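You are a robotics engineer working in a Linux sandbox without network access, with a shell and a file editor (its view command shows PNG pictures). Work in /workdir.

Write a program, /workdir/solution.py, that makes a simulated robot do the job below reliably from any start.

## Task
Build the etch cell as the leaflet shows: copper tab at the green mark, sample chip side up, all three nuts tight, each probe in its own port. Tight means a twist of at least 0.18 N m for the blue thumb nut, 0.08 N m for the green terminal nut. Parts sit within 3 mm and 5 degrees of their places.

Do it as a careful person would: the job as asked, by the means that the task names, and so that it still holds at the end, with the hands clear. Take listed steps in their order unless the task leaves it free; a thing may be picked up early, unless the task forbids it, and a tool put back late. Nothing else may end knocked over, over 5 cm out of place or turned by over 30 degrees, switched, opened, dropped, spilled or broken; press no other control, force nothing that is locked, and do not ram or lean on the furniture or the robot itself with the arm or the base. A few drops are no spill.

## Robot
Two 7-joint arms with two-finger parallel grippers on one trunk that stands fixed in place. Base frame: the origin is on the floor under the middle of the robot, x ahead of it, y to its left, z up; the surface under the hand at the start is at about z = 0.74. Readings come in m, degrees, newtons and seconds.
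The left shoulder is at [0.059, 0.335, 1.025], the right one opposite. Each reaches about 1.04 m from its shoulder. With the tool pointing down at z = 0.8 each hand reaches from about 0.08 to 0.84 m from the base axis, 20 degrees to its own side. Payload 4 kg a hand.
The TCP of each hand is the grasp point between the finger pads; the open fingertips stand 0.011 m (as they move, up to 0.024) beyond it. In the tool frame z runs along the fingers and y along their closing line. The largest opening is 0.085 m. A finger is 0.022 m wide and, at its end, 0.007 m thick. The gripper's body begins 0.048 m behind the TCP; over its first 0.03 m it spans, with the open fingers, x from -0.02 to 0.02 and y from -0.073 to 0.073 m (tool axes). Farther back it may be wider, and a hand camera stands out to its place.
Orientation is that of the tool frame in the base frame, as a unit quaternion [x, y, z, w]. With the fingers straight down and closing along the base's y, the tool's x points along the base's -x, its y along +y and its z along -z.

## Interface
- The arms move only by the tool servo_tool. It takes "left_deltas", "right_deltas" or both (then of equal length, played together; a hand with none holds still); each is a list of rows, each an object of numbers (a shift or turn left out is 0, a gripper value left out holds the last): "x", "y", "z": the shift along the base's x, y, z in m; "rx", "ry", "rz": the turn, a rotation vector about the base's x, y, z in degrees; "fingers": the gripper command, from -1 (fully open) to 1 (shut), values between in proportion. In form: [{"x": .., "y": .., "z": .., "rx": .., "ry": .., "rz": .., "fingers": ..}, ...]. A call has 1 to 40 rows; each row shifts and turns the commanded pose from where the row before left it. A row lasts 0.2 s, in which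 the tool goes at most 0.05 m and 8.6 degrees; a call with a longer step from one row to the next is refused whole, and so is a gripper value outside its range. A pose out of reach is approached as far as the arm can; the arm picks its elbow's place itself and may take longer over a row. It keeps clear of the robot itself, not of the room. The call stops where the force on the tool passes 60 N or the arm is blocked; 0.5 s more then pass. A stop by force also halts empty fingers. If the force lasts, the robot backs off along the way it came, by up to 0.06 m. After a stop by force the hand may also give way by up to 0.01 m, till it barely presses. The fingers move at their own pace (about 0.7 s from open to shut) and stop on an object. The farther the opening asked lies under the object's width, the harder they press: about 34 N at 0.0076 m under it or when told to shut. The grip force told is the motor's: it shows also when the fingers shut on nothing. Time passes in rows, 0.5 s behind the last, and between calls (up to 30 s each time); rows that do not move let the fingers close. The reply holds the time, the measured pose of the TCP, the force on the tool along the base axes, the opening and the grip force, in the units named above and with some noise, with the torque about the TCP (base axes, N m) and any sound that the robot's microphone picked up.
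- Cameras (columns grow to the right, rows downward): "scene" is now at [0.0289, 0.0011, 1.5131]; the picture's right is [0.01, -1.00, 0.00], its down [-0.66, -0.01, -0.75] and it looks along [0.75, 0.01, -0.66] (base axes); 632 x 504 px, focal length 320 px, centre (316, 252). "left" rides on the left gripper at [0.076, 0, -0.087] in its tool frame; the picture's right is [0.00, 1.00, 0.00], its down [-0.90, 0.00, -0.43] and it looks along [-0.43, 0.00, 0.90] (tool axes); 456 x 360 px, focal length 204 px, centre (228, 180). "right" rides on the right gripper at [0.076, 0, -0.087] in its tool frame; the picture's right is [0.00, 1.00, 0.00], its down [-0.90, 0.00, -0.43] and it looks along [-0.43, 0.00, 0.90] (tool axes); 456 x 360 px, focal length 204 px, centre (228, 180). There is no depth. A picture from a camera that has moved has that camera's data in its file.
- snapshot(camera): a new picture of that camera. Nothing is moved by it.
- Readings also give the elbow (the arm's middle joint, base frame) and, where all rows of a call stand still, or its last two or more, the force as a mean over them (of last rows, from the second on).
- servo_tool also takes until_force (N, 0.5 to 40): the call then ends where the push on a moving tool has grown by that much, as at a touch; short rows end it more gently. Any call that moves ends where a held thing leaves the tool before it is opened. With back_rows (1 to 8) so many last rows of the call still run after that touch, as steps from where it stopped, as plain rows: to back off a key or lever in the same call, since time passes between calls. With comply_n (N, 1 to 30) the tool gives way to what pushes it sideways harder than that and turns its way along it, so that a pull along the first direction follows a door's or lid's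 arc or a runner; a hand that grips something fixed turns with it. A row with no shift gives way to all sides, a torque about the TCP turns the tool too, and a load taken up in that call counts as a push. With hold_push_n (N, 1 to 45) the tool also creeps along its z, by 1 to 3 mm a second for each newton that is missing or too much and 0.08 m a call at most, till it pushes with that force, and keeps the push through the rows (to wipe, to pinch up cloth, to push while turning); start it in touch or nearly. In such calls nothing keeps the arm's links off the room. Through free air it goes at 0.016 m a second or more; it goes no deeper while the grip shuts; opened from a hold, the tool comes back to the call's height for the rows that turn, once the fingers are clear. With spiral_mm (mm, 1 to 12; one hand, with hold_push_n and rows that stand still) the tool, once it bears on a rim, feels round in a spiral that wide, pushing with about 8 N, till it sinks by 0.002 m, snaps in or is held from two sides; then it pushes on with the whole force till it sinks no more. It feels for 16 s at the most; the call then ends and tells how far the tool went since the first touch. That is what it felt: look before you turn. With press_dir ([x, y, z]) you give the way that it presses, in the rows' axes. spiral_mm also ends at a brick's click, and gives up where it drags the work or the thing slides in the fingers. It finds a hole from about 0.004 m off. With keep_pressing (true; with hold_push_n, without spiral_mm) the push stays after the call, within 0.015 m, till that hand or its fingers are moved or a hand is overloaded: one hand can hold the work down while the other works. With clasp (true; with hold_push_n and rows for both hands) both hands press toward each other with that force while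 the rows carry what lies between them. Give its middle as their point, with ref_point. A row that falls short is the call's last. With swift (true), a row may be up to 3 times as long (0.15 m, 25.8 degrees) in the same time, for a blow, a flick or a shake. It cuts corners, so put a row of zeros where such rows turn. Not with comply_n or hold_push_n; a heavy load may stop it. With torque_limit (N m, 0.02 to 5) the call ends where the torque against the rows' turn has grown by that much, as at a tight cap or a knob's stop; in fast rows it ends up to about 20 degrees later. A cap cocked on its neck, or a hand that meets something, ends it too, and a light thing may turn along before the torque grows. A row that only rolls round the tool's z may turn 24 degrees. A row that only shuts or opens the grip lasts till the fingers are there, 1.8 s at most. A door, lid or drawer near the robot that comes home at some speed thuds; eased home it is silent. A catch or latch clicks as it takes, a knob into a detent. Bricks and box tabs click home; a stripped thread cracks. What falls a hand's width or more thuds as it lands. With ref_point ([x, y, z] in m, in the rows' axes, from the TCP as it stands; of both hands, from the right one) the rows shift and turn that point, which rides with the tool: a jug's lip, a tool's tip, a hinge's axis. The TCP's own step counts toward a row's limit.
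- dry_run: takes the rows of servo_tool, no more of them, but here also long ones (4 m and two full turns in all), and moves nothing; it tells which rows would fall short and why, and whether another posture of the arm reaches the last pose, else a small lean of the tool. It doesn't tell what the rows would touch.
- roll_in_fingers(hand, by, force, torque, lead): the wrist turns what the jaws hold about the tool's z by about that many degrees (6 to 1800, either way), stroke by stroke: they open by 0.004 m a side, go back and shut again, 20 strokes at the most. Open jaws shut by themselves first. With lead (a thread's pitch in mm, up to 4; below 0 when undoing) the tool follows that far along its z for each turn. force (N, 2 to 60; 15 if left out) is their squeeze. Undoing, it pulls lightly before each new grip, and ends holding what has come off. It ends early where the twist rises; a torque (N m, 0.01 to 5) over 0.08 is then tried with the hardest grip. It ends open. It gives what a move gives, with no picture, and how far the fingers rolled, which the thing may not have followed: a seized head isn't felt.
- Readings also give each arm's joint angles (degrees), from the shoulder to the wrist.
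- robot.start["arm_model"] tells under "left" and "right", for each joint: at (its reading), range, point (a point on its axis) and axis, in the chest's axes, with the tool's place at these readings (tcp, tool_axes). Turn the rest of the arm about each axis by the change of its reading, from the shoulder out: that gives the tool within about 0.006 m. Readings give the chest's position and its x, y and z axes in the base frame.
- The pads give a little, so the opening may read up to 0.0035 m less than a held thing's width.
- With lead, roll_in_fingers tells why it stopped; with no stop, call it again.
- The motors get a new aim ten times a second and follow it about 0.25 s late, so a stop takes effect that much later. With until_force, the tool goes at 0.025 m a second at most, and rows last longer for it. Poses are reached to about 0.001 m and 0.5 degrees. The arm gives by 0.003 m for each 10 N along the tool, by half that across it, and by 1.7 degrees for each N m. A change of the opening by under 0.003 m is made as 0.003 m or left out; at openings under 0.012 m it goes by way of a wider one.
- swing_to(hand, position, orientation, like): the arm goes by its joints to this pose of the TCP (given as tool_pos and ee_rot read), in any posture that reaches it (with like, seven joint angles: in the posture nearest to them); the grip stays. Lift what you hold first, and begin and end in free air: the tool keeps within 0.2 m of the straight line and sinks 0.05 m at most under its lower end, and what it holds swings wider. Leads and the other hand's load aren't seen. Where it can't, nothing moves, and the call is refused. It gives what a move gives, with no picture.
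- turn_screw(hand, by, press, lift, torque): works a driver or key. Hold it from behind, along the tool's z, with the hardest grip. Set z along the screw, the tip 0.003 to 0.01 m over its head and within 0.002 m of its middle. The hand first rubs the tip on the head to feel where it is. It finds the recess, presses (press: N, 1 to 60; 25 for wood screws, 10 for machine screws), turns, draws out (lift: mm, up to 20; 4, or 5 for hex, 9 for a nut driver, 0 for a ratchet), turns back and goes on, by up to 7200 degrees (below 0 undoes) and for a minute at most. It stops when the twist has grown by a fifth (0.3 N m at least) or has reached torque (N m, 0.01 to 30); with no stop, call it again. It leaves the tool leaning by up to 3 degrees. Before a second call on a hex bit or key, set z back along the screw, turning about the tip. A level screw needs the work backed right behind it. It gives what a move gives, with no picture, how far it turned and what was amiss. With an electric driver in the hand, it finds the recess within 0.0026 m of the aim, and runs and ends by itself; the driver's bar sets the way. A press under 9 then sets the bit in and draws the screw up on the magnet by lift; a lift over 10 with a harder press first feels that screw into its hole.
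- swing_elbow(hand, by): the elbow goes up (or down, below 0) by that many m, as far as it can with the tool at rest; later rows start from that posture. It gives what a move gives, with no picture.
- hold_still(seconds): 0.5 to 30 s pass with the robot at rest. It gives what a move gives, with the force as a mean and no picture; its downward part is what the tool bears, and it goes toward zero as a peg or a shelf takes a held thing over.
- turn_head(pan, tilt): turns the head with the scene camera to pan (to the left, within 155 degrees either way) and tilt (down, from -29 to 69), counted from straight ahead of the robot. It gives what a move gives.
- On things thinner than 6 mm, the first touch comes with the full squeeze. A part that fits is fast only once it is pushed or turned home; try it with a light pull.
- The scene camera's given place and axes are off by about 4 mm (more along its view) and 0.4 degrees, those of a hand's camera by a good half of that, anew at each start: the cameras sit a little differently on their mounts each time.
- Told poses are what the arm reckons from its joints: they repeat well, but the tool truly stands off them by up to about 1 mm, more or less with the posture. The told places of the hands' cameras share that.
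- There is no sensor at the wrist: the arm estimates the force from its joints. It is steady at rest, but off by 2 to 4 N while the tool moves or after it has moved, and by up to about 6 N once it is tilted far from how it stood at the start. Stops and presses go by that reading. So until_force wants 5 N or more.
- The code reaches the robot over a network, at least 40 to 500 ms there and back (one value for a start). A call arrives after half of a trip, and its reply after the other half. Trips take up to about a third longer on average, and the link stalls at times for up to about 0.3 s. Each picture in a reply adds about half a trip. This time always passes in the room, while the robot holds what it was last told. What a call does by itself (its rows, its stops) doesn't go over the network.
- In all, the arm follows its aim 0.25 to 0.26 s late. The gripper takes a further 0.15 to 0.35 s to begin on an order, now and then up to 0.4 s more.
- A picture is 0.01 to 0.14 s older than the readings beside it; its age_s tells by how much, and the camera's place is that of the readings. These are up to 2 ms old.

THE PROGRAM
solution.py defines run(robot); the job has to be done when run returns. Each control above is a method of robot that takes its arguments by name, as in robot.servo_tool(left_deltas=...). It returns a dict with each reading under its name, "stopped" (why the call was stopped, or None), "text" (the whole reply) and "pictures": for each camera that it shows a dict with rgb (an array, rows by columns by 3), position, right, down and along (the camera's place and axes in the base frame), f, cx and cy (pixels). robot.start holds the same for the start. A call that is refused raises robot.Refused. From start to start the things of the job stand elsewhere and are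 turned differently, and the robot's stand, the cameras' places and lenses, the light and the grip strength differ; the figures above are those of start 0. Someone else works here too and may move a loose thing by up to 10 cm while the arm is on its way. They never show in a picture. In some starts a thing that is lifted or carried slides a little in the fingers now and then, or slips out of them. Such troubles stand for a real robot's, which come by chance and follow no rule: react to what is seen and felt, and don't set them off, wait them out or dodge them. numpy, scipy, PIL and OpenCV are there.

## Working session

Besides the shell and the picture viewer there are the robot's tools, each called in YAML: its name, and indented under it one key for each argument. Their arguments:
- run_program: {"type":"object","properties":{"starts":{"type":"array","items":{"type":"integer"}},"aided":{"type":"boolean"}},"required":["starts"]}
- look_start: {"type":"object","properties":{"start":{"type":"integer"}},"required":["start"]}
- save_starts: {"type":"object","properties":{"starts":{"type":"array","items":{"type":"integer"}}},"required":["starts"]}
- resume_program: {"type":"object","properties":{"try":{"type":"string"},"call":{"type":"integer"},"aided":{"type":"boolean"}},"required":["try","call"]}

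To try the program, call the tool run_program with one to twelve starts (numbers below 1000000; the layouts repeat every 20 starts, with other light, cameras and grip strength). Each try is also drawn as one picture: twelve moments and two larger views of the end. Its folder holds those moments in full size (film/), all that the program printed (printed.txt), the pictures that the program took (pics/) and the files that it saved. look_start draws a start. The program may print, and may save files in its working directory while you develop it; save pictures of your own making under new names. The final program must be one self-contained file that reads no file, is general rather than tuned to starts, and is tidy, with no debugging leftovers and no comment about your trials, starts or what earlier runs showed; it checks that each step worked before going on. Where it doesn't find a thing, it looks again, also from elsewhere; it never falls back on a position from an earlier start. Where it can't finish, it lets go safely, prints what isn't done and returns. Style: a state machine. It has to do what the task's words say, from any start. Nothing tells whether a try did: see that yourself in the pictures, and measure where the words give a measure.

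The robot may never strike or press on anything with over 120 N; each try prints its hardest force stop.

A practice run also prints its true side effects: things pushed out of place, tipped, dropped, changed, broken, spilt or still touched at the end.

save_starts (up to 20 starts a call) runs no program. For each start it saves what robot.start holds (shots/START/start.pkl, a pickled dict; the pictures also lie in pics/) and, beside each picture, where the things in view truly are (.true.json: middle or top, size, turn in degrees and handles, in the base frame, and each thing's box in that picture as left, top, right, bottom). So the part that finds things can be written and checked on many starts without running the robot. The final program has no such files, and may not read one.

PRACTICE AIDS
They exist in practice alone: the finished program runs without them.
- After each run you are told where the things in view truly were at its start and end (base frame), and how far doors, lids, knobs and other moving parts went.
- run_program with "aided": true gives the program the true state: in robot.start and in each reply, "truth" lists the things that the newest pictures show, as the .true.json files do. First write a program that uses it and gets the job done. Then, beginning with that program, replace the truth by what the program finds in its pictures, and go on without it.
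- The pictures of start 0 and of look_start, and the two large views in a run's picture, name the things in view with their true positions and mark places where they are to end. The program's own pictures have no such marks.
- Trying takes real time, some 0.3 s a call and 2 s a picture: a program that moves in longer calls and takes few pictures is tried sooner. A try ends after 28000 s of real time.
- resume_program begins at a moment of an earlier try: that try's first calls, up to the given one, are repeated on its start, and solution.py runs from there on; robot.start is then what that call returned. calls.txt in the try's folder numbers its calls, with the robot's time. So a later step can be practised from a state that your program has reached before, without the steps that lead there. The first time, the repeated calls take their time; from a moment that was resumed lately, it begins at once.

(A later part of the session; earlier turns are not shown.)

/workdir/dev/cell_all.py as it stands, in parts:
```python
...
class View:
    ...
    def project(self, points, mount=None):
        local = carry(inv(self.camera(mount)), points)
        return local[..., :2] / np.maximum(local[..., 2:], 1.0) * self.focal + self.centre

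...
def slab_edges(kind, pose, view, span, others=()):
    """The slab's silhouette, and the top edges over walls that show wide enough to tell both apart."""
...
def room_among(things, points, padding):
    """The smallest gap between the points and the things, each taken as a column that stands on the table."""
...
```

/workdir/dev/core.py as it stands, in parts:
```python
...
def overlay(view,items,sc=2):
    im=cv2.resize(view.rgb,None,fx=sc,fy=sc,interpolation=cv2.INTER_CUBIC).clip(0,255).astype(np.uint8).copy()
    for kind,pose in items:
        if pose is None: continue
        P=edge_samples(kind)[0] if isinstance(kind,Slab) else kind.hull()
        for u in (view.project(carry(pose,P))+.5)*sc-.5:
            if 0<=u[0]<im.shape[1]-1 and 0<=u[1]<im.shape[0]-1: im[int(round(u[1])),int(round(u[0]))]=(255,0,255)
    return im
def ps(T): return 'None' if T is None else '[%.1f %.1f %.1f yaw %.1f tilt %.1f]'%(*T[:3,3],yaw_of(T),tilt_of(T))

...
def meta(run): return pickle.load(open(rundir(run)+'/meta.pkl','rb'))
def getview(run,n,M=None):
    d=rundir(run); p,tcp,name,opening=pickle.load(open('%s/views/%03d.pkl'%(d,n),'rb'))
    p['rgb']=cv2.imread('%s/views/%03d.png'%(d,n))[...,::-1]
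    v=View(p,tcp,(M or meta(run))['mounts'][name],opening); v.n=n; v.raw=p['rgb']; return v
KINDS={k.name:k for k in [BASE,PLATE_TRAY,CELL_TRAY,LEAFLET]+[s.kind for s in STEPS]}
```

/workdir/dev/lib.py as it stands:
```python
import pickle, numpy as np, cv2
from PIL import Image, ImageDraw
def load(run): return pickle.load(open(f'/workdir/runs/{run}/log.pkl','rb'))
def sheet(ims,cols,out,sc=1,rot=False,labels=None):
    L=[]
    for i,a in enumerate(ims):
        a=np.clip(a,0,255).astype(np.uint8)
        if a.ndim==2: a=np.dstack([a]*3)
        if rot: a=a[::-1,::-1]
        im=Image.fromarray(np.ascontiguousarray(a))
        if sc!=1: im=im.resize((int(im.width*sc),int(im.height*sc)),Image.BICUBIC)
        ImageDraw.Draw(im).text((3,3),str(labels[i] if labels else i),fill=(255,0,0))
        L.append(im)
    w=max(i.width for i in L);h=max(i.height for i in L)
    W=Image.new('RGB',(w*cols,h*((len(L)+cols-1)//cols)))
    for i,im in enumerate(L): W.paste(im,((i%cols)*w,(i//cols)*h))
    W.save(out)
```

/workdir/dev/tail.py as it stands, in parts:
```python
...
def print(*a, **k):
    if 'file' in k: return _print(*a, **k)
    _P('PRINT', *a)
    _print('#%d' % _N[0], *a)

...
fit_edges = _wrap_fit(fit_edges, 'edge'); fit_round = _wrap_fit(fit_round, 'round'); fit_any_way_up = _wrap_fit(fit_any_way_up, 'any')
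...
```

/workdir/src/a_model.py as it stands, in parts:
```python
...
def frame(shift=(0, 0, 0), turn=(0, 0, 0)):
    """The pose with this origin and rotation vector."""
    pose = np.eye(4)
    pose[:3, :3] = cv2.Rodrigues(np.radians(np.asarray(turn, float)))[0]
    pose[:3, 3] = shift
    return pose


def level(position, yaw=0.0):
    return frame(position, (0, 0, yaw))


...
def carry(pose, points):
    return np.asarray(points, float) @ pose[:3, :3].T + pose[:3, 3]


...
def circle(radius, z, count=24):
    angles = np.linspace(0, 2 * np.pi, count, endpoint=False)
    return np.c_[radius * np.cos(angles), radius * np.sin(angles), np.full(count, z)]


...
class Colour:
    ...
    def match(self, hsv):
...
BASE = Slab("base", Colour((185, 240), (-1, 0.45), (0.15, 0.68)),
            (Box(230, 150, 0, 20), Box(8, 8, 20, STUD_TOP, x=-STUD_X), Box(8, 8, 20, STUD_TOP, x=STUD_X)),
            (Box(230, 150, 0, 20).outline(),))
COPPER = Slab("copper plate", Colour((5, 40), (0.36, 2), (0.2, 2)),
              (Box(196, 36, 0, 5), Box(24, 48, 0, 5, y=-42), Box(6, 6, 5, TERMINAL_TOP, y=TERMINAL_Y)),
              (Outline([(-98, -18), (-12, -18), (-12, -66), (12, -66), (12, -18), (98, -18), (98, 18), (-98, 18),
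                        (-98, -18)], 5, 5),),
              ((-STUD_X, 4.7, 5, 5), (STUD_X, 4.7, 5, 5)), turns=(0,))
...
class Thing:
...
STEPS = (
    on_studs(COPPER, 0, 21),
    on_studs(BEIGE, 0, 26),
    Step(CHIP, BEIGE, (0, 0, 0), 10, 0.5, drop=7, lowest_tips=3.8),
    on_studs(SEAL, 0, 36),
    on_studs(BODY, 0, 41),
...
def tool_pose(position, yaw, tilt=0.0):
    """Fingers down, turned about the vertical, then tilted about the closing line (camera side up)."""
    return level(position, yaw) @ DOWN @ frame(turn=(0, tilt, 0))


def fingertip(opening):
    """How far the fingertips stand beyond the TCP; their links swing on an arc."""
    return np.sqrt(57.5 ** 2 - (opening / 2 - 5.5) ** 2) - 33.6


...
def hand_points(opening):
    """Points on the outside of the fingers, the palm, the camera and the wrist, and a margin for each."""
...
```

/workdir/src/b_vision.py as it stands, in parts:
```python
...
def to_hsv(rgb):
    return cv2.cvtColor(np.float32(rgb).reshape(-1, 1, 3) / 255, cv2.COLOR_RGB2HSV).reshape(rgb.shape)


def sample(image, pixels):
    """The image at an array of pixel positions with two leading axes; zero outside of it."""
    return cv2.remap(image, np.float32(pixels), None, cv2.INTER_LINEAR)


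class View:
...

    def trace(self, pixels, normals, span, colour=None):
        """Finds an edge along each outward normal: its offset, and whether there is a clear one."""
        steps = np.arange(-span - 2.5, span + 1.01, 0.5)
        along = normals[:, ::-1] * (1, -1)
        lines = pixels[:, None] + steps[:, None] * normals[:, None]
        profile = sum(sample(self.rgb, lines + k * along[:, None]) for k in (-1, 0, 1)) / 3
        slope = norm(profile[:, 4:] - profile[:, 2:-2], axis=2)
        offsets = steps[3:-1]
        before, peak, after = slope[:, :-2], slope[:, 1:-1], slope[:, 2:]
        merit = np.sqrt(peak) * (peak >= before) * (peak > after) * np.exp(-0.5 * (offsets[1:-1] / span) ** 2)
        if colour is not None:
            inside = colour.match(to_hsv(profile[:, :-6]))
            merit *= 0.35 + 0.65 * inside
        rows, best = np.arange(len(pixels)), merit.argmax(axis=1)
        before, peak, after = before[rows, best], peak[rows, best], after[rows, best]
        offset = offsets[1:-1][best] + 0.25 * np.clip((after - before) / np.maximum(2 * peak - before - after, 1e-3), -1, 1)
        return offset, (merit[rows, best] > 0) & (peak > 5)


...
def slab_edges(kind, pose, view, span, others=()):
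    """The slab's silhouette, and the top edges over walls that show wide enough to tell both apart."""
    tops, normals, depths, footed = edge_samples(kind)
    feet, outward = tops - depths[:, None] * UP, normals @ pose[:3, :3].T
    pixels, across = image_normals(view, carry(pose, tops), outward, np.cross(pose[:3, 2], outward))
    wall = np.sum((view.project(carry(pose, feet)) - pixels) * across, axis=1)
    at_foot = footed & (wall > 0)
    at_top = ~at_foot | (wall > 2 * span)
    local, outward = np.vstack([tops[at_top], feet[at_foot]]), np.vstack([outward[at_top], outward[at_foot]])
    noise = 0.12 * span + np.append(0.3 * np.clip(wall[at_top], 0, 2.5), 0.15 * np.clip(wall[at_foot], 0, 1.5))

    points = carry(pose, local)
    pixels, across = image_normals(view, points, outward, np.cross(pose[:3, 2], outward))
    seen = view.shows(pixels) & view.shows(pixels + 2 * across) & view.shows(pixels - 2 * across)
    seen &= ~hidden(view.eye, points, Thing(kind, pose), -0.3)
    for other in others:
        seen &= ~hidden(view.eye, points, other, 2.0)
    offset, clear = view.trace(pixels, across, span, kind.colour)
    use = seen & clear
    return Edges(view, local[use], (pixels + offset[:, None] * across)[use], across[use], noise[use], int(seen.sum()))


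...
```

```bash
cd /workdir; cat dev/lg.sh; grep -n "^==" runs/017_start2/log.txt | head -30; dev/lg.sh 017 368 455 210 | grep -v "hold \[" | cut -c1-230 | head -150
```

```text
#!/bin/bash
# lg.sh RUN from_call to_call : part of the log
f=$(ls -d /workdir/runs/$1* | head -1)/log.txt
awk -v a=$2 -v b=${3:-99999} '{ if (match($0,/^  #[0-9]+/)) n=substr($1,2)+0; if (n>=a && n<=b) print }' $f | grep -v " hold " | sed "s/{'until_force': \([0-9]*\)[.0]*}/u\1/; s/servo //; s/, /,/g; s/ j \[[^]]*\]//; s/the force on the tool changed by as much as was asked.*/force/" | cut -c1-${4:-170}
1:== INSERT blue thumb nut call 368 real 0
7:== TIGHTEN blue thumb nut call 373 real 19
21:== CHECK blue thumb nut call 382 real 605
27:== NEXT_STEP blue thumb nut call 386 real 609
28:== LOCATE blue thumb nut call 386 real 609
36:== CHOOSE blue thumb nut call 394 real 626
38:== PICK blue thumb nut call 395 real 627
50:== ALIGN blue thumb nut call 405 real 645
59:== INSERT blue thumb nut call 411 real 662
65:== TIGHTEN blue thumb nut call 416 real 689
79:== CHECK blue thumb nut call 425 real 1227
85:== NEXT_STEP blue thumb nut call 429 real 1232
86:== LOCATE green terminal nut call 429 real 1232
94:== CHOOSE green terminal nut call 437 real 1249
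96:== PICK green terminal nut call 438 real 1251
108:== ALIGN green terminal nut call 448 real 1269
114:== RECOVER green terminal nut call 451 real 1282
121:== SURVEY green terminal nut call 457 real 1308
168:== NEXT_STEP green terminal nut call 484 real 1362
188:== LOCATE green terminal nut call 484 real 1362
196:== CHOOSE green terminal nut call 492 real 1388
198:== PICK green terminal nut call 493 real 1390
210:== ALIGN green terminal nut call 503 real 1408
216:== RECOVER green terminal nut call 506 real 1422
223:== SURVEY green terminal nut call 512 real 1453
270:== NEXT_STEP green terminal nut call 539 real 1509
290:== LOCATE green terminal nut call 539 real 1509
298:== CHOOSE green terminal nut call 547 real 1534
300:== PICK green terminal nut call 548 real 1536
312:== ALIGN green terminal nut call 558 real 1552
  #369 t666 l n12 u7 pos [668.2,49.5,838.9] F [-0.3,0.6,0.7] open 26.4 gf 22 
    edge blue thumb nut [371] q1.00 [668.3 49.7 811.1 y80.3 t0.1] d(-0.10 0.00 -0.00 | 0.0 0.0 -0.0)
  #372 t670 l n1 u9 pos [668.0,49.6,836.6] F [-0.3,0.4,0.3] open 26.4 gf 22 
  #373 t672 l n6 u7 pos [667.9,49.4,833.5] F [-0.3,1.3,2.5] open 26.4 gf 22 
== TIGHTEN blue thumb nut call 373 real 19
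  #374 t732 roll_ l n0 {'by': 720,'lead': 1.25,'torque': 0.3} pos [668.0,50.5,830.7] F [-0.8,0.4,-0.4] open 39.2 gf 0 
      fingers rolled: 720.0 | strokes: 6
  #375 t733 l n2  pos [667.9,49.1,830.6] F [-0.2,1.2,-0.2] open 39.2 gf 0 
  #376 t792 roll_ l n0 {'by': 720,'lead': 1.25,'torque': 0.3} pos [668.9,50.5,828.6] F [0.1,0.3,-0.8] open 38.4 gf 0 
      fingers rolled: 720.0 | strokes: 6
  #377 t794 l n2  pos [667.6,49.3,828.8] F [0.5,0.5,-1.6] open 38.4 gf 0 
  #378 t853 roll_ l n0 {'by': 720,'lead': 1.25,'torque': 0.3} pos [667.8,49.9,825.6] F [0.3,1.5,0.1] open 38.4 gf 0 
      fingers rolled: 720.0 | strokes: 6
  #379 t854 l n2  pos [667.7,49.8,825.6] F [0.7,1.2,-0.7] open 38.4 gf 0 
  #380 t868 roll_ l n0 {'by': 720,'lead': 1.25,'torque': 0.3} pos [667.6,49.6,826.0] F [-0.5,0.0,0.6] open 38.4 gf 0 STOP the twist at the wrist rose to the torque asked for
      fingers rolled: 11.0 | strokes: 2
  #381 t869 l n1  pos [667.5,49.6,826.0] F [-0.4,0.1,0.6] open 38.4 gf 0 
  #382 t871 l n4 u7 pos [667.7,49.8,838.1] F [0.0,1.4,-0.9] open 38.4 gf 0 
== CHECK blue thumb nut call 382 real 605
  #383 t872 l n3  pos [667.5,49.9,880.3] F [-0.4,0.0,-2.3] open 38.4 gf 0 
  #384 t874 l n1  pos [667.7,49.8,879.9] F [-0.2,0.1,-2.4] open 85.2 gf 0 
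    edge base [386] q1.00 [675.5 -35.6 740.0 y-85.0 t0.0] d(-0.15 0.00 -0.05 | 0.0 0.0 0.0)
    round blue thumb nut [386] q0.86 [668.0 50.2 798.3 y79.8 t0.4] d(0.18 0.14 0.40 | -0.4 -0.0 0.0)
== NEXT_STEP blue thumb nut call 386 real 609
== LOCATE blue thumb nut call 386 real 609
  #387 t880 swing l n0  pos [420.1,519.6,979.6] F [0.7,-0.5,-1.0] open 85.2 gf 0 
  #388 t882 r n1  pos [420.0,-520.0,979.8] F [3.3,1.1,-0.5] open 85.2 gf 0 
  #389 t887 r n17  pos [570.4,-388.7,881.3] F [-0.7,1.8,1.2] open 85.2 gf 0 
  #392 t893 r n17  pos [560.0,-380.9,881.6] F [2.5,-0.7,-0.6] open 85.2 gf 0 
    any blue thumb nut [394,391] q0.96 [559.6 -390.2 747.5 y0.0 t0.0] d(-0.34 0.52 -0.52 | 0.0 0.0 0.0)
== CHOOSE blue thumb nut call 394 real 626
  #395 dry every row is in reach
== PICK blue thumb nut call 395 real 627
    plan right seat grip (-0.00 0.00 -28.38 | 0.0 0.0 0.0) take [559.6 -390.2 776.4 y-120.0 t0.0] leave [683.0 -121.3 826.3 y-90.0 t0.0]
  #396 t898 r n1  pos [560.0,-380.8,881.5] F [2.5,-0.6,-0.6] open 36.8 gf 0 
  #397 t901 r n11  pos [559.3,-389.5,808.8] F [1.1,2.1,0.1] open 36.8 gf 0 
    round blue thumb nut [399] q0.75 [559.7 -390.5 748.0 y-120.0 t0.0] d(0.26 0.23 0.00 | 0.0 0.0 0.0)
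  #400 t906 r n7 u7 pos [559.5,-390.5,781.8] F [1.9,-0.4,3.4] open 36.8 gf 0 
  #401 t907 r n4 u7 pos [559.0,-390.6,777.0] F [2.1,-0.4,2.2] open 36.8 gf 0 
  #402 t909 r n1  pos [559.0,-390.5,777.1] F [2.0,-0.3,2.4] open 26.0 gf 22 
  #403 t911 r n7  pos [558.8,-390.2,832.5] F [1.0,-0.4,-0.5] open 26.0 gf 22 
    edge blue thumb nut [405] q1.00 [559.1 -389.6 803.1 y-120.1 t0.2] d(-0.15 0.02 -0.00 | 0.0 0.0 -0.0)
== ALIGN blue thumb nut call 405 real 645
  #406 t918 r n21  pos [682.5,-122.7,881.8] F [0.9,0.1,-0.5] open 26.0 gf 22 
    edge blue thumb nut [408] q1.00 [682.7 -122.1 853.1 y-90.0 t0.2] d(-0.08 0.02 -0.00 | 0.0 -0.0 0.0)
    edge base [408] q1.00 [677.1 -35.7 739.5 y-84.9 t0.0] d(0.18 1.55 -0.45 | 0.0 0.0 0.1)
  #409 t922 r n8 u7 pos [684.3,-122.4,852.9] F [-0.4,1.0,1.4] open 26.0 gf 22 
    edge blue thumb nut [411] q1.00 [684.3 -121.8 824.0 y-89.9 t0.2] d(0.13 -0.00 0.00 | -0.0 0.0 -0.0)
    edge base [411] q0.96 [677.0 -35.9 739.4 y-84.9 t0.0] d(0.17 -0.10 -0.64 | 0.0 0.0 0.0)
== INSERT blue thumb nut call 411 real 662
  #412 t928 r n12 u7 pos [684.3,-122.5,839.5] F [1.3,2.2,2.7] open 26.0 gf 22 
    edge blue thumb nut [414] q0.97 [684.3 -121.5 810.6 y-90.0 t0.4] d(-0.30 0.00 -0.00 | 0.0 -0.0 -0.0)
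  #415 t930 r n1 u9 pos [684.7,-122.7,837.3] F [1.2,2.4,2.9] open 26.0 gf 22 
  #416 t932 r n6 u7 pos [684.6,-123.4,834.3] F [0.6,1.9,1.7] open 25.2 gf 22 STOP stopped in row 5 (right hand): force
== TIGHTEN blue thumb nut call 416 real 689
  #417 t982 roll_ r n0 {'by': 720,'lead': 1.25,'torque': 0.3} pos [684.6,-121.3,831.3] F [2.3,0.7,-0.1] open 38.4 gf 0 
      fingers rolled: 720.0 | strokes: 5
  #418 t990 r n35  pos [684.8,-123.3,831.0] F [4.0,1.3,2.3] open 38.4 gf 0 
  #419 t1040 roll_ r n0 {'by': 720,'lead': 1.25,'torque': 0.3} pos [684.2,-121.2,829.0] F [1.0,2.4,1.8] open 38.4 gf 0 
      fingers rolled: 720.0 | strokes: 5
  #420 t1048 r n35  pos [684.6,-123.5,828.9] F [2.6,0.8,0.4] open 38.4 gf 0 
  #421 t1098 roll_ r n0 {'by': 720,'lead': 1.25,'torque': 0.3} pos [684.4,-121.5,826.6] F [2.7,1.3,1.2] open 38.4 gf 0 
      fingers rolled: 720.0 | strokes: 5
  #422 t1106 r n35  pos [684.4,-123.8,826.6] F [-0.1,2.8,-0.9] open 38.4 gf 0 
  #423 t1119 roll_ r n0 {'by': 720,'lead': 1.25,'torque': 0.3} pos [683.9,-123.5,826.2] F [0.8,-0.4,1.9] open 38.4 gf 0 STOP the twist at the wrist rose to the torque asked for
      fingers rolled: 2.0 | strokes: 2
  #424 t1120 r n1  pos [683.9,-123.5,826.3] F [0.9,-0.4,1.9] open 38.4 gf 0 
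  #425 t1122 r n4 u7 pos [683.7,-123.6,838.9] F [-0.4,-1.3,-1.0] open 38.4 gf 0 
== CHECK blue thumb nut call 425 real 1227
  #426 t1123 r n3  pos [684.0,-123.6,881.4] F [2.0,0.7,0.1] open 38.4 gf 0 
  #427 t1125 r n1  pos [683.5,-123.2,880.6] F [2.2,0.6,0.4] open 85.2 gf 0 
    edge base [429] q0.96 [677.2 -36.0 739.4 y-85.0 t0.0] d(0.19 0.17 -0.58 | 0.0 0.0 -0.1)
    round blue thumb nut [429] q0.90 [684.6 -121.7 796.4 y-90.0 t0.6] d(-0.01 -0.09 -1.01 | -0.0 0.6 -0.0)
== NEXT_STEP blue thumb nut call 429 real 1232
== LOCATE green terminal nut call 429 real 1232
  #430 t1132 swing r n0  pos [419.5,-519.7,980.1] F [1.1,0.5,-0.6] open 85.2 gf 0 
  #431 t1133 l n1  pos [420.4,520.1,980.3] F [-0.2,0.9,-1.4] open 85.2 gf 0 
  #432 t1137 l n16  pos [526.8,347.1,879.3] F [-0.9,2.6,0.3] open 85.2 gf 0 
  #435 t1143 l n16  pos [517.3,339.1,879.8] F [-0.7,-0.3,-1.2] open 85.2 gf 0 
    any green terminal nut [434,437] q0.98 [517.1 349.6 747.0 y0.0 t0.0] d(-0.23 0.47 -0.98 | 0.0 0.0 0.0)
== CHOOSE green terminal nut call 437 real 1249
  #438 dry every row is in reach
== PICK green terminal nut call 438 real 1251
    plan left seat grip (-0.00 0.00 -28.66 | 0.0 0.0 0.0) take [517.1 349.6 776.7 y105.0 t0.0] leave [618.9 -42.0 794.1 y0.0 t0.0]
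  #439 t1148 l n1  pos [517.3,339.0,879.8] F [-0.8,-0.3,-1.3] open 31.2 gf 0 
  #440 t1151 l n9  pos [516.5,349.1,807.6] F [0.5,2.4,0.4] open 31.2 gf 0 
    round green terminal nut [442] q0.94 [517.4 349.7 748.0 y105.0 t0.0] d(0.01 -0.24 0.00 | 0.0 0.0 0.0)
  #443 t1155 l n7 u7 pos [517.1,349.5,780.4] F [-0.1,-0.3,0.5] open 31.2 gf 0 
  #444 t1157 l n4 u7 pos [517.2,349.5,775.9] F [-0.8,-0.6,-0.2] open 31.2 gf 0 
  #445 t1159 l n1  pos [517.2,349.5,776.1] F [-0.7,-0.6,-0.1] open 21.2 gf 21 
  #446 t1161 l n7  pos [517.1,349.1,831.4] F [0.1,2.8,-1.8] open 21.2 gf 22 
    edge green terminal nut [448] q1.00 [516.8 349.4 802.9 y104.9 t0.1] d(0.16 -0.01 0.00 | 0.0 0.0 0.0)
== ALIGN green terminal nut call 448 real 1269
  #449 t1169 l n27  pos [618.3,-42.3,879.6] F [0.2,1.3,0.8] open 21.2 gf 22 
    edge green terminal nut [451] q1.00 [618.6 -42.2 851.8 y0.3 t0.2] d(-0.03 -0.02 -0.00 | 0.0 -0.0 0.0)
    edge base [451] q0.53 [682.0 -34.6 740.1 y-84.7 t0.0] d(-0.97 4.94 0.07 | 0.0 0.0 0.3)
PRINT green terminal nut: the base is not where it was
== RECOVER green terminal nut call 451 real 1282
  #452 t1177 l n23  pos [517.1,349.5,879.6] F [0.0,1.3,1.0] open 21.2 gf 22 
  #453 t1184 l n33 u7 pos [517.3,349.1,780.4] F [-0.2,1.7,-2.1] open 21.2 gf 22 
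  #454 t1186 l n5 u7 pos [517.6,349.4,776.4] F [-1.2,1.9,-1.0] open 21.2 gf 21 
  #455 t1188 l n1  pos [517.5,349.4,776.2] F [-0.5,1.7,0.0] open 31.2 gf 0 
```

View /workdir/runs/017_start2/film.png

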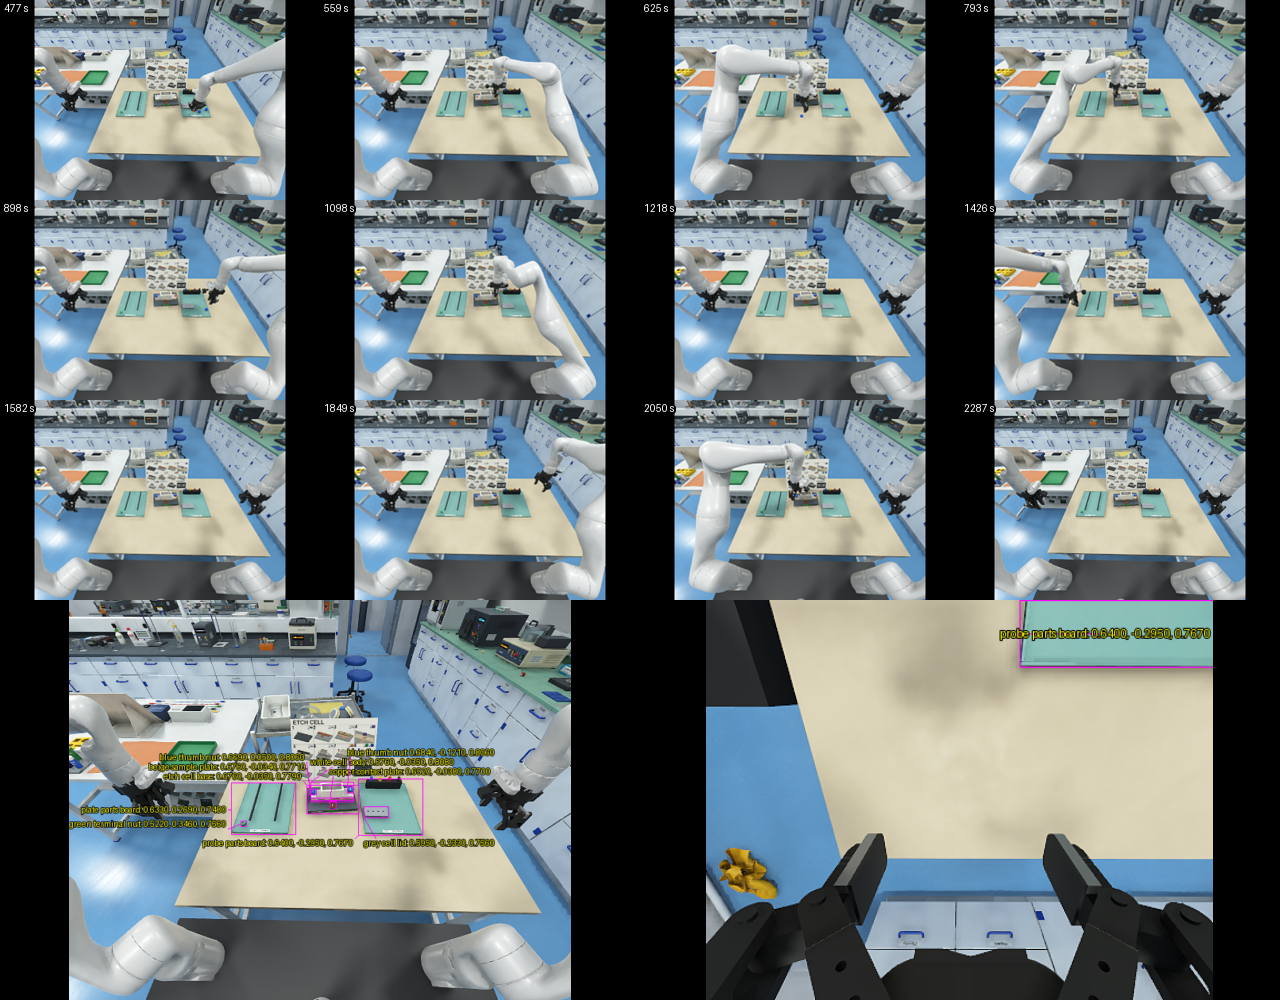

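```bash
cd /workdir/dev; cat show.py core.py; python3 show.py 017 2 2 451 451c
```

```text
# show.py RUN cols scale n[,crop]... : views with the last fits drawn (rotated 180); crop 'c' = centre half
from core import *
run=sys.argv[1]; run=int(run) if run.isdigit() else run; M=meta(run); ims=[]; sc=float(sys.argv[3])
for a in sys.argv[4:]:
    n=int(a.rstrip('cn')); v=getview(run,n,M); last={}
    for name,k,ns,G,P,q in M['fits']:
        if n in ns and (q>.3 or k not in last): last[k]=P
    v.rgb=np.float32(v.raw)
    if 'c' in a:
        im=overlay(v,[] if 'n' in a else [(KINDS[k],P) for k,P in last.items()],2*sc); h,w=im.shape[:2]; im=im[h//6:h//6+h//2,w//4:w*3//4]
    else: im=overlay(v,[] if 'n' in a else [(KINDS[k],P) for k,P in last.items()],sc)
    ims.append(im)
sheet(ims,int(sys.argv[2]),'/workdir/pics/a.png',1,True,sys.argv[4:])
import os,glob
os.environ['OMP_NUM_THREADS']='1'
exec(compile(''.join(open(f).read() for f in sorted(glob.glob('/workdir/src/*.py'))),'/workdir/dev/cell_all.py','exec'))
open('/workdir/dev/cell_all.py','w').write(''.join(open(f).read() for f in sorted(glob.glob('/workdir/src/*.py'))))
import pickle,json,time
from lib import sheet,load
np.set_printoptions(precision=2,suppress=True,linewidth=200)
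def overlay(view,items,sc=2):
    im=cv2.resize(view.rgb,None,fx=sc,fy=sc,interpolation=cv2.INTER_CUBIC).clip(0,255).astype(np.uint8).copy()
    for kind,pose in items:
        if pose is None: continue
        P=edge_samples(kind)[0] if isinstance(kind,Slab) else kind.hull()
        for u in (view.project(carry(pose,P))+.5)*sc-.5:
            if 0<=u[0]<im.shape[1]-1 and 0<=u[1]<im.shape[0]-1: im[int(round(u[1])),int(round(u[0]))]=(255,0,255)
    return im
def ps(T): return 'None' if T is None else '[%.1f %.1f %.1f yaw %.1f tilt %.1f]'%(*T[:3,3],yaw_of(T),tilt_of(T))

import sys
def rundir(n): return sorted(glob.glob('/workdir/runs/%03d_*'%n))[0] if isinstance(n,int) else glob.glob('/workdir/runs/'+n+'*')[0]
def meta(run): return pickle.load(open(rundir(run)+'/meta.pkl','rb'))
def getview(run,n,M=None):
    d=rundir(run); p,tcp,name,opening=pickle.load(open('%s/views/%03d.pkl'%(d,n),'rb'))
    p['rgb']=cv2.imread('%s/views/%03d.png'%(d,n))[...,::-1]
    v=View(p,tcp,(M or meta(run))['mounts'][name],opening); v.n=n; v.raw=p['rgb']; return v
KINDS={k.name:k for k in [BASE,PLATE_TRAY,CELL_TRAY,LEAFLET]+[s.kind for s in STEPS]}
```

View /workdir/pics/a.png

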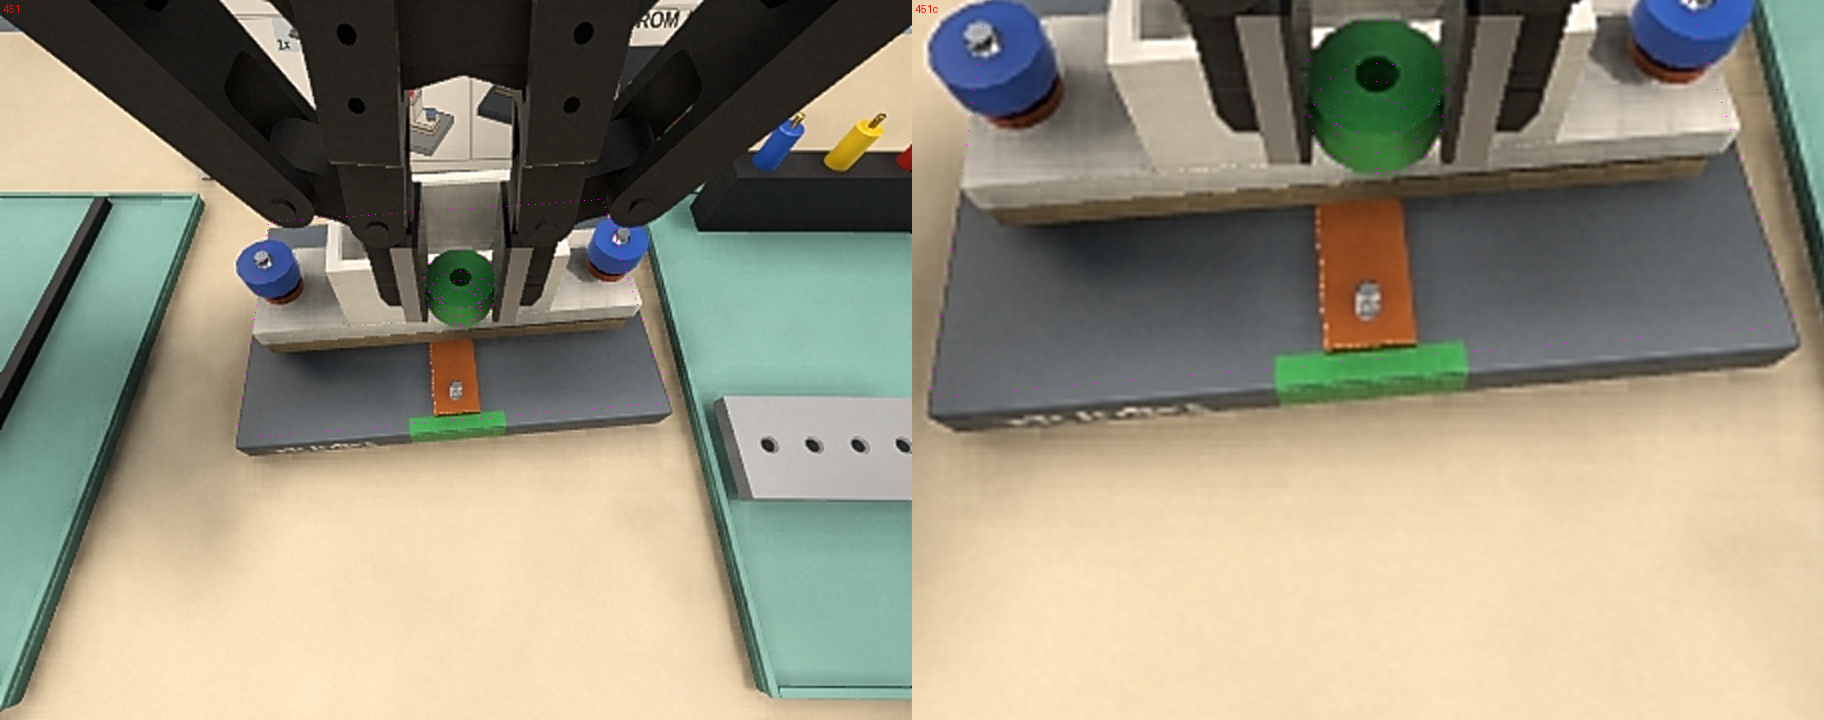

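```bash
cd /workdir/dev; cat > t1.py <<'E'
from core import *
M=meta(17); v=getview(17,451,M)
G=[f for f in M['fits'] if f[2]==[451] and f[1]=='base'][0][3]
others=[Thing(s.kind,G@frame(s.seat)) for s in STEPS[:9] if s.host is BASE]
for spans in ((7,),(7,5),(7,5,3,2,2),(3,),(3,2,2),(5,3,2,2)):
    f=fit_edges(BASE,G,[v],(3,3,.3,0,0,1),spans,others); print(spans,ps(f.pose),f.quality)
ims=[]
for span in (7,3):
    e=slab_edges(BASE,G,v,span,others)
    im=overlay(v,[],3)
    for u in (v.project(carry(G,e.points))+.5)*3-.5: cv2.circle(im,tuple(np.int32(u)),1,(255,0,255),-1)
    for u in (e.pixels+.5)*3-.5: cv2.circle(im,tuple(np.int32(u)),1,(255,255,0),-1)
    ims.append(im[350:800,300:1100])
sheet(ims,2,'/workdir/pics/a.png',1,True,['7','3'])
E
python3 t1.py
```

```text
(7,) [679.9 -34.8 740.0 yaw -84.6 tilt 0.0] 0.7183098591549296
(7, 5) [681.0 -34.4 740.0 yaw -84.3 tilt 0.0] 0.7605633802816901
(7, 5, 3, 2, 2) [682.3 -34.8 740.1 yaw -84.9 tilt 0.0] 0.5431034482758621
(3,) [677.3 -35.5 740.1 yaw -85.2 tilt 0.0] 0.8450704225352113
(3, 2, 2) [677.0 -35.4 740.0 yaw -85.0 tilt 0.0] 0.8974358974358975
(5, 3, 2, 2) [681.4 -34.4 740.0 yaw -84.3 tilt 0.0] 0.5258620689655172
```

View /workdir/pics/a.png

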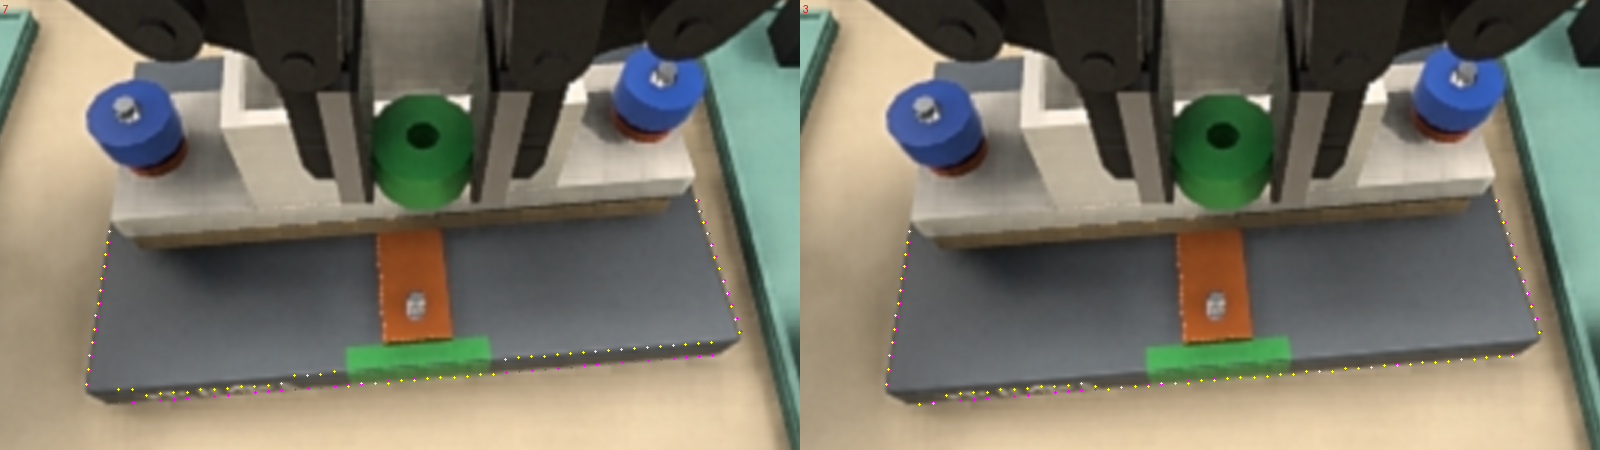

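```bash
cd /workdir; python3 - <<'E'
import re
p='src/b_vision.py'; s=open(p).read()
s=s.replace('''    def trace(self, pixels, normals, span, colour=None):
        """Finds an edge along each outward normal: its offset, and whether there is a clear one."""''','''    def trace(self, pixels, normals, span, colour=None, inset=0.0):
        """Finds an edge along each outward normal: its offset, and whether there is a clear one.

        An edge counts for more if it has the colour on its inner side, behind a wall that is inset pixels wide.
        """''')
s=s.replace('''            inside = colour.match(to_hsv(profile[:, :-6]))
            merit *= 0.35 + 0.65 * inside
''','''            inside = sample(self.rgb, lines[:, :-6] - (inset * normals.T).T[:, None])
            merit *= 0.35 + 0.65 * colour.match(to_hsv(inside))
''')
s=s.replace('''    offset, clear = view.trace(pixels, across, span, kind.colour)
    use = seen & clear
''','''    offset, clear = view.trace(pixels, across, span, kind.colour, np.append(0 * wall[at_top], wall[at_foot]))
    use = seen & clear
''')
open(p,'w').write(s)
E
cd dev; python3 t1.py; cat > refit.py <<'E'
# refit.py RUN... : repeats all logged edge fits of slabs with the present code, and compares the quality
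from core import *
for run in sys.argv[1:]:
    run=int(run) if run.isdigit() else run; M=meta(run)
    for name,k,ns,G,P,q in M['fits']:
        if name=='edge' and isinstance(KINDS[k],Slab) and q>.4:
            try: vs=[getview(run,n,M) for n in ns]
            except Exception: continue
            f=fit_edges(KINDS[k],G,vs,(3,3,.5,0,0,2))
            print(k[:8],ns[:2],'%.2f -> %.2f'%(q,f.quality),np.round((f.pose-P)[:3,3],1),end=' | ')
E
python3 refit.py 8 | tr '|' '\n' | head -40 | paste - - 
```

```text
(7,) [677.3 -35.5 740.0 yaw -85.2 tilt 0.0] 0.9295774647887324
(7, 5) [677.2 -35.4 740.0 yaw -85.1 tilt 0.0] 0.9014084507042254
(7, 5, 3, 2, 2) [676.9 -35.3 740.0 yaw -84.9 tilt 0.0] 0.9914529914529915
(3,) [677.0 -35.3 740.0 yaw -85.0 tilt 0.0] 0.9436619718309859
(3, 2, 2) [676.9 -35.3 740.0 yaw -84.9 tilt 0.0] 0.9914529914529915
(5, 3, 2, 2) [676.9 -35.3 740.1 yaw -84.9 tilt 0.0] 0.9914529914529915
```

```bash
cd /workdir/dev; ls; cat res.sh build.sh; for r in ../runs/*; do echo $r $(ls $r/views 2>/dev/null | wc -l) $(ls $r/meta.pkl 2>/dev/null); done
```

```text
build.sh
cal.pkl
cell_all.py
cfg.json
cols.py
core.py
geo.py
geo2.py
grip.py
leaf.py
lg.sh
lib.py
meas.py
mont.py
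p1.py
p2.py
pads.py
refit.py
res.sh
show.py
t1.py
t10.py
t11.py
t12.py
t2.py
t3.py
t4.py
t5.py
t6.py
t7.py
t8.py
t9.py
tail.py
zoom.py
#!/bin/bash
# res.sh RUN STATEFILE ['extra json'] : build for resuming
cd /workdir; d=$(ls -d runs/$1* | head -1); f=$(ls $d/states/$2* | grep -v '\.r$' | tail -1); echo $f
dev/build.sh dev "{\"resume\":\"/workdir/$f\"${3:+,$3}}"
#!/bin/bash
# build.sh dev '{"stop":["NEXT_STEP",0]}' | build.sh final
cd /workdir
if [ "$1" = dev ]; then cat src/*.py dev/tail.py > solution.py; echo "${2:-{\}}" > dev/cfg.json; else cat src/*.py > solution.py; fi
python3 -m py_compile solution.py && rm -rf __pycache__
../runs/002_start6 0
../runs/003_start0 0
../runs/004_start2 0
../runs/004_start7 0
../runs/005_start6 0
../runs/006_start0 0 ../runs/006_start0/meta.pkl
../runs/007_start2 8 ../runs/007_start2/meta.pkl
../runs/008_start2 70 ../runs/008_start2/meta.pkl
../runs/009_start2 10 ../runs/009_start2/meta.pkl
../runs/010_start2 60 ../runs/010_start2/meta.pkl
../runs/011_start2 6 ../runs/011_start2/meta.pkl
../runs/012_start2 28 ../runs/012_start2/meta.pkl
../runs/013_start2 46 ../runs/013_start2/meta.pkl
../runs/014_start2 6 ../runs/014_start2/meta.pkl
../runs/015_start2 4 ../runs/015_start2/meta.pkl
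../runs/016_start2 4 ../runs/016_start2/meta.pkl
../runs/017_start2 264 ../runs/017_start2/meta.pkl
```

```bash
cd /workdir/dev; python3 refit.py 8 2>&1 | tail -c 600; python3 - <<'E'
from core import *
M=meta(8); print(len(M['fits']), M['fits'][3][:3]); 
try: getview(8,M['fits'][3][2][0],M)
except Exception as e: print(repr(e))
E
```

```text
70 ('slab', 'base', [6, 9, 12, 15])
```

```bash
cd /workdir/dev; sed -i "s/name=='edge' and/name in ('edge','slab') and/" refit.py; python3 refit.py 8 10 12 13 | tr '|' '\n' | awk '{split($0,a," -> "); print}' | grep -v "^ *$" | awk 'NR%2==0' | cut -c1-70 | paste - - | head -30; cat t12.py | head -30
```

```text
 base [6, 9] 0.41 -> 0.36 [ 1.9 11.4 -6.5] 	 base [6, 9] 0.58 -> 0.54 [4.6 6.5 5. ] 
 base [6, 9] 0.62 -> 0.54 [6.9 6.8 3.5] 	 cell tra [6, 9] 0.90 -> 0.71 [-0.4 -1.6 -3. ] 
 copper p [6, 9] 1.00 -> 0.91 [ 0.  -0.   0.1] 	 copper p [6, 9] 0.63 -> 0.63 [-0.   0.2  0.3] 
 beige sa [6, 9] 0.96 -> 0.85 [ 0.1  0.1 -0.1] 	 beige sa [6, 9] 0.49 -> 0.34 [-1.5 -0.7 -1.2] 
 black se [6, 9] 0.64 -> 0.63 [ 1.3 -0.3 -1.6] 	 black se [6, 9] 0.48 -> 0.44 [ 6.3 -2.3 -3.3] 
 white ce [6, 9] 0.49 -> 0.54 [ 6.  -1.  -1.5] 	 white ce [6, 9] 0.45 -> 0.36 [ 0.4 -3.8  1. ] 
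 copper p [58, 61] 1.00 -> 0.92 [0.  0.  0.1] 	 copper p [72] 1.00 -> 1.00 [-0.   0.2  0.2] 
 base [75] 0.97 -> 0.78 [-0. -0.  0.] 	 base [78] 0.91 -> 0.79 [-0.1  1.6 -0. ] 
 base [89] 0.98 -> 0.98 [ 0. -0.  0.] 	 beige sa [93, 96] 1.00 -> 0.90 [-0.1  0.   0.1] 
 beige sa [107] 0.99 -> 0.99 [0. 0. 0.] 	 base [110] 0.97 -> 0.72 [-0.   0.   0.1] 
 base [113] 0.95 -> 0.75 [-0.  0.  0.] 	 base [124] 1.00 -> 1.00 [-0.  0.  0.] 
 base [145] 1.00 -> 1.00 [-0.  0.  0.] 	 beige sa [148] 1.00 -> 0.83 [-0.2 -0.1 -0.4] 
 beige sa [151] 1.00 -> 0.90 [-0.   0.1  0.1] 	 beige sa [154] 1.00 -> 0.81 [0.1 0.1 0.3] 
 beige sa [157] 1.00 -> 0.89 [0.1 0.2 0.4] 	 black se [171, 174] 0.99 -> 0.99 [0.  0.  0.1] 
 black se [185] 0.97 -> 0.98 [-0.  -0.2 -0.1] 	 base [188] 0.95 -> 0.75 [-0.   0.1  0. ] 
 base [191] 0.93 -> 0.80 [-0.   0.1  0. ] 	 base [202] 0.99 -> 0.99 [-0.   0.   0.1] 
 white ce [207, 210] 1.00 -> 0.94 [-0.1 -0.   0. ] 	 white ce [221] 0.91 -> 0.91 [-0. -0.  0.] 
 base [224] 1.00 -> 0.86 [ 0.  -0.2  0. ] 	 base [227] 0.98 -> 0.84 [-0.  -0.1 -0.1] 
 base [230] 0.99 -> 0.82 [-0.  0. -0.] 	 base [233] 0.99 -> 0.83 [ 0.  0. -0.] 
 base [236] 0.96 -> 0.81 [-0.  0. -0.] 	 base [247] 0.99 -> 0.92 [ 0.  0. -0.] 
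 cell tra [251, 254] 0.64 -> 0.73 [-0.1  0.1 -4.1] 	 base [271] 0.96 -> 1.00 [ 0.3 -4.2  0. ] 
 base [282] 0.95 -> 1.00 [ 0.3 -3.5  0. ] 	 base [293] 0.95 -> 1.00 [ 0.3 -3.6 -0. ] 
 base [268] 1.00 -> 0.96 [ 0.  -0.  -0.1] 	 base [282] 1.00 -> 0.92 [-0.  -0.  -0.1] 
 base [303] 1.00 -> 1.00 [-0.1  0.4 -0. ] 	 base [317] 1.00 -> 0.99 [ 0.   0.1 -0.1] 
 base [365] 1.00 -> 1.00 [ 0.  -0.2  0. ] 	
from core import *
ims=[];lab=[]
for run,n,z in ((12,268,1),(12,279,1),(12,290,1),(10,247,1),(10,202,1),(8,124,1),(8,89,1),(10,145,1),(10,167,1),(8,110,1)):
    M=meta(run); v=getview(run,n,M); P=[f for f in M['fits'] if f[2]==[n] and f[1]=='base'][0][4]
    f=fit_edges(BASE,P,[v],(3,3,1.5,0,0,1),others=[Thing(BODY,P@frame((0,0,41)))] if run==12 else [])
    x=min((-86,86),key=lambda x:norm(carry(f.pose,(x,0,78))-v.eye))
    pts=carry(f.pose,np.vstack([circle(3,78,16),circle(4,77,16)])+(x,0,0)); px=v.project(pts); c=np.int32(px.mean(0)); h=12; sc=8
    if c.min()<h or c[1]>360-h: continue
    im=cv2.resize(v.raw[c[1]-h:c[1]+h,c[0]-h:c[0]+h].copy(),None,fx=sc,fy=sc,interpolation=cv2.INTER_CUBIC)
    for i,u in enumerate((px-c+h+.5)*sc-.5): cv2.circle(im,(int(round(u[0])),int(round(u[1]))),1,(255,0,0) if i<16 else (0,200,0),-1)
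    ims.append(im); lab.append('%d %.2f'%(n,v.scale(pts[0])))
sheet(ims,5,'/workdir/pics/a.png',1,True,lab)
```

```bash
cd /workdir; ls pics | head -50; cat dev/leaf.py | head -30; cd dev; cat > t2.py <<'E'
from core import *
base=level((0,0,740)); things=[Thing(s.kind,base@frame(s.seat)) for s in STEPS[:9] if s.host is BASE and s.kind is not COPPER]
for w in (21.5,31):
  for tips in (772,777,779):
    print(w,tips,[ (a,round(room_among(things,carry(tool_pose((0,-58,tips+fingertip(w)),90+a),hand_points(w)[0]),0*hand_points(w)[1]),1)) for a in (0,15,20,25,30,40,60,90)])
E
python3 t2.py
```

```text
a.png
all_scene.png
b.png
m.png
m2.png
s0.png
import pickle, numpy as np
s=pickle.load(open('shots/0/start.pkl','rb'))
p=s['pictures']['scene']
def ray(p,u,v):
    d=p['along']+p['right']*(u-p['cx'])/p['f']+p['down']*(v-p['cy'])/p['f']
    return d
for u,v in [(263,266),(384,266),(240,272),(400,272)]:
    d=ray(p,u,v); t=(0.74-p['position'][2])/d[2]; print(p['position']+t*d)
for x in (0.85,0.9,0.95):
  for u,v in [(260,177),(388,177)]:
    d=ray(p,u,v); t=(x-p['position'][0])/d[0]; print(p['position']+t*d)
21.5 772 [(0, np.float64(12.5)), (15, np.float64(6.2)), (20, np.float64(2.6)), (25, np.float64(0.0)), (30, np.float64(0.0)), (40, np.float64(0.0)), (60, np.float64(0.0)), (90, np.float64(0.0))]
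21.5 777 [(0, np.float64(12.5)), (15, np.float64(6.2)), (20, np.float64(2.6)), (25, np.float64(0.0)), (30, np.float64(0.0)), (40, np.float64(0.0)), (60, np.float64(0.0)), (90, np.float64(0.0))]
21.5 779 [(0, np.float64(12.5)), (15, np.float64(6.2)), (20, np.float64(4.2)), (25, np.float64(1.2)), (30, np.float64(0.0)), (40, np.float64(0.0)), (60, np.float64(0.0)), (90, np.float64(0.0))]
31 772 [(0, np.float64(12.5)), (15, np.float64(5.0)), (20, np.float64(1.2)), (25, np.float64(0.0)), (30, np.float64(0.0)), (40, np.float64(0.0)), (60, np.float64(0.0)), (90, np.float64(0.0))]
31 777 [(0, np.float64(12.5)), (15, np.float64(5.0)), (20, np.float64(1.2)), (25, np.float64(0.0)), (30, np.float64(0.0)), (40, np.float64(0.0)), (60, np.float64(0.0)), (90, np.float64(0.0))]
31 779 [(0, np.float64(12.5)), (15, np.float64(5.0)), (20, np.float64(2.6)), (25, np.float64(0.0)), (30, np.float64(0.0)), (40, np.float64(0.0)), (60, np.float64(0.0)), (90, np.float64(0.0))]
```

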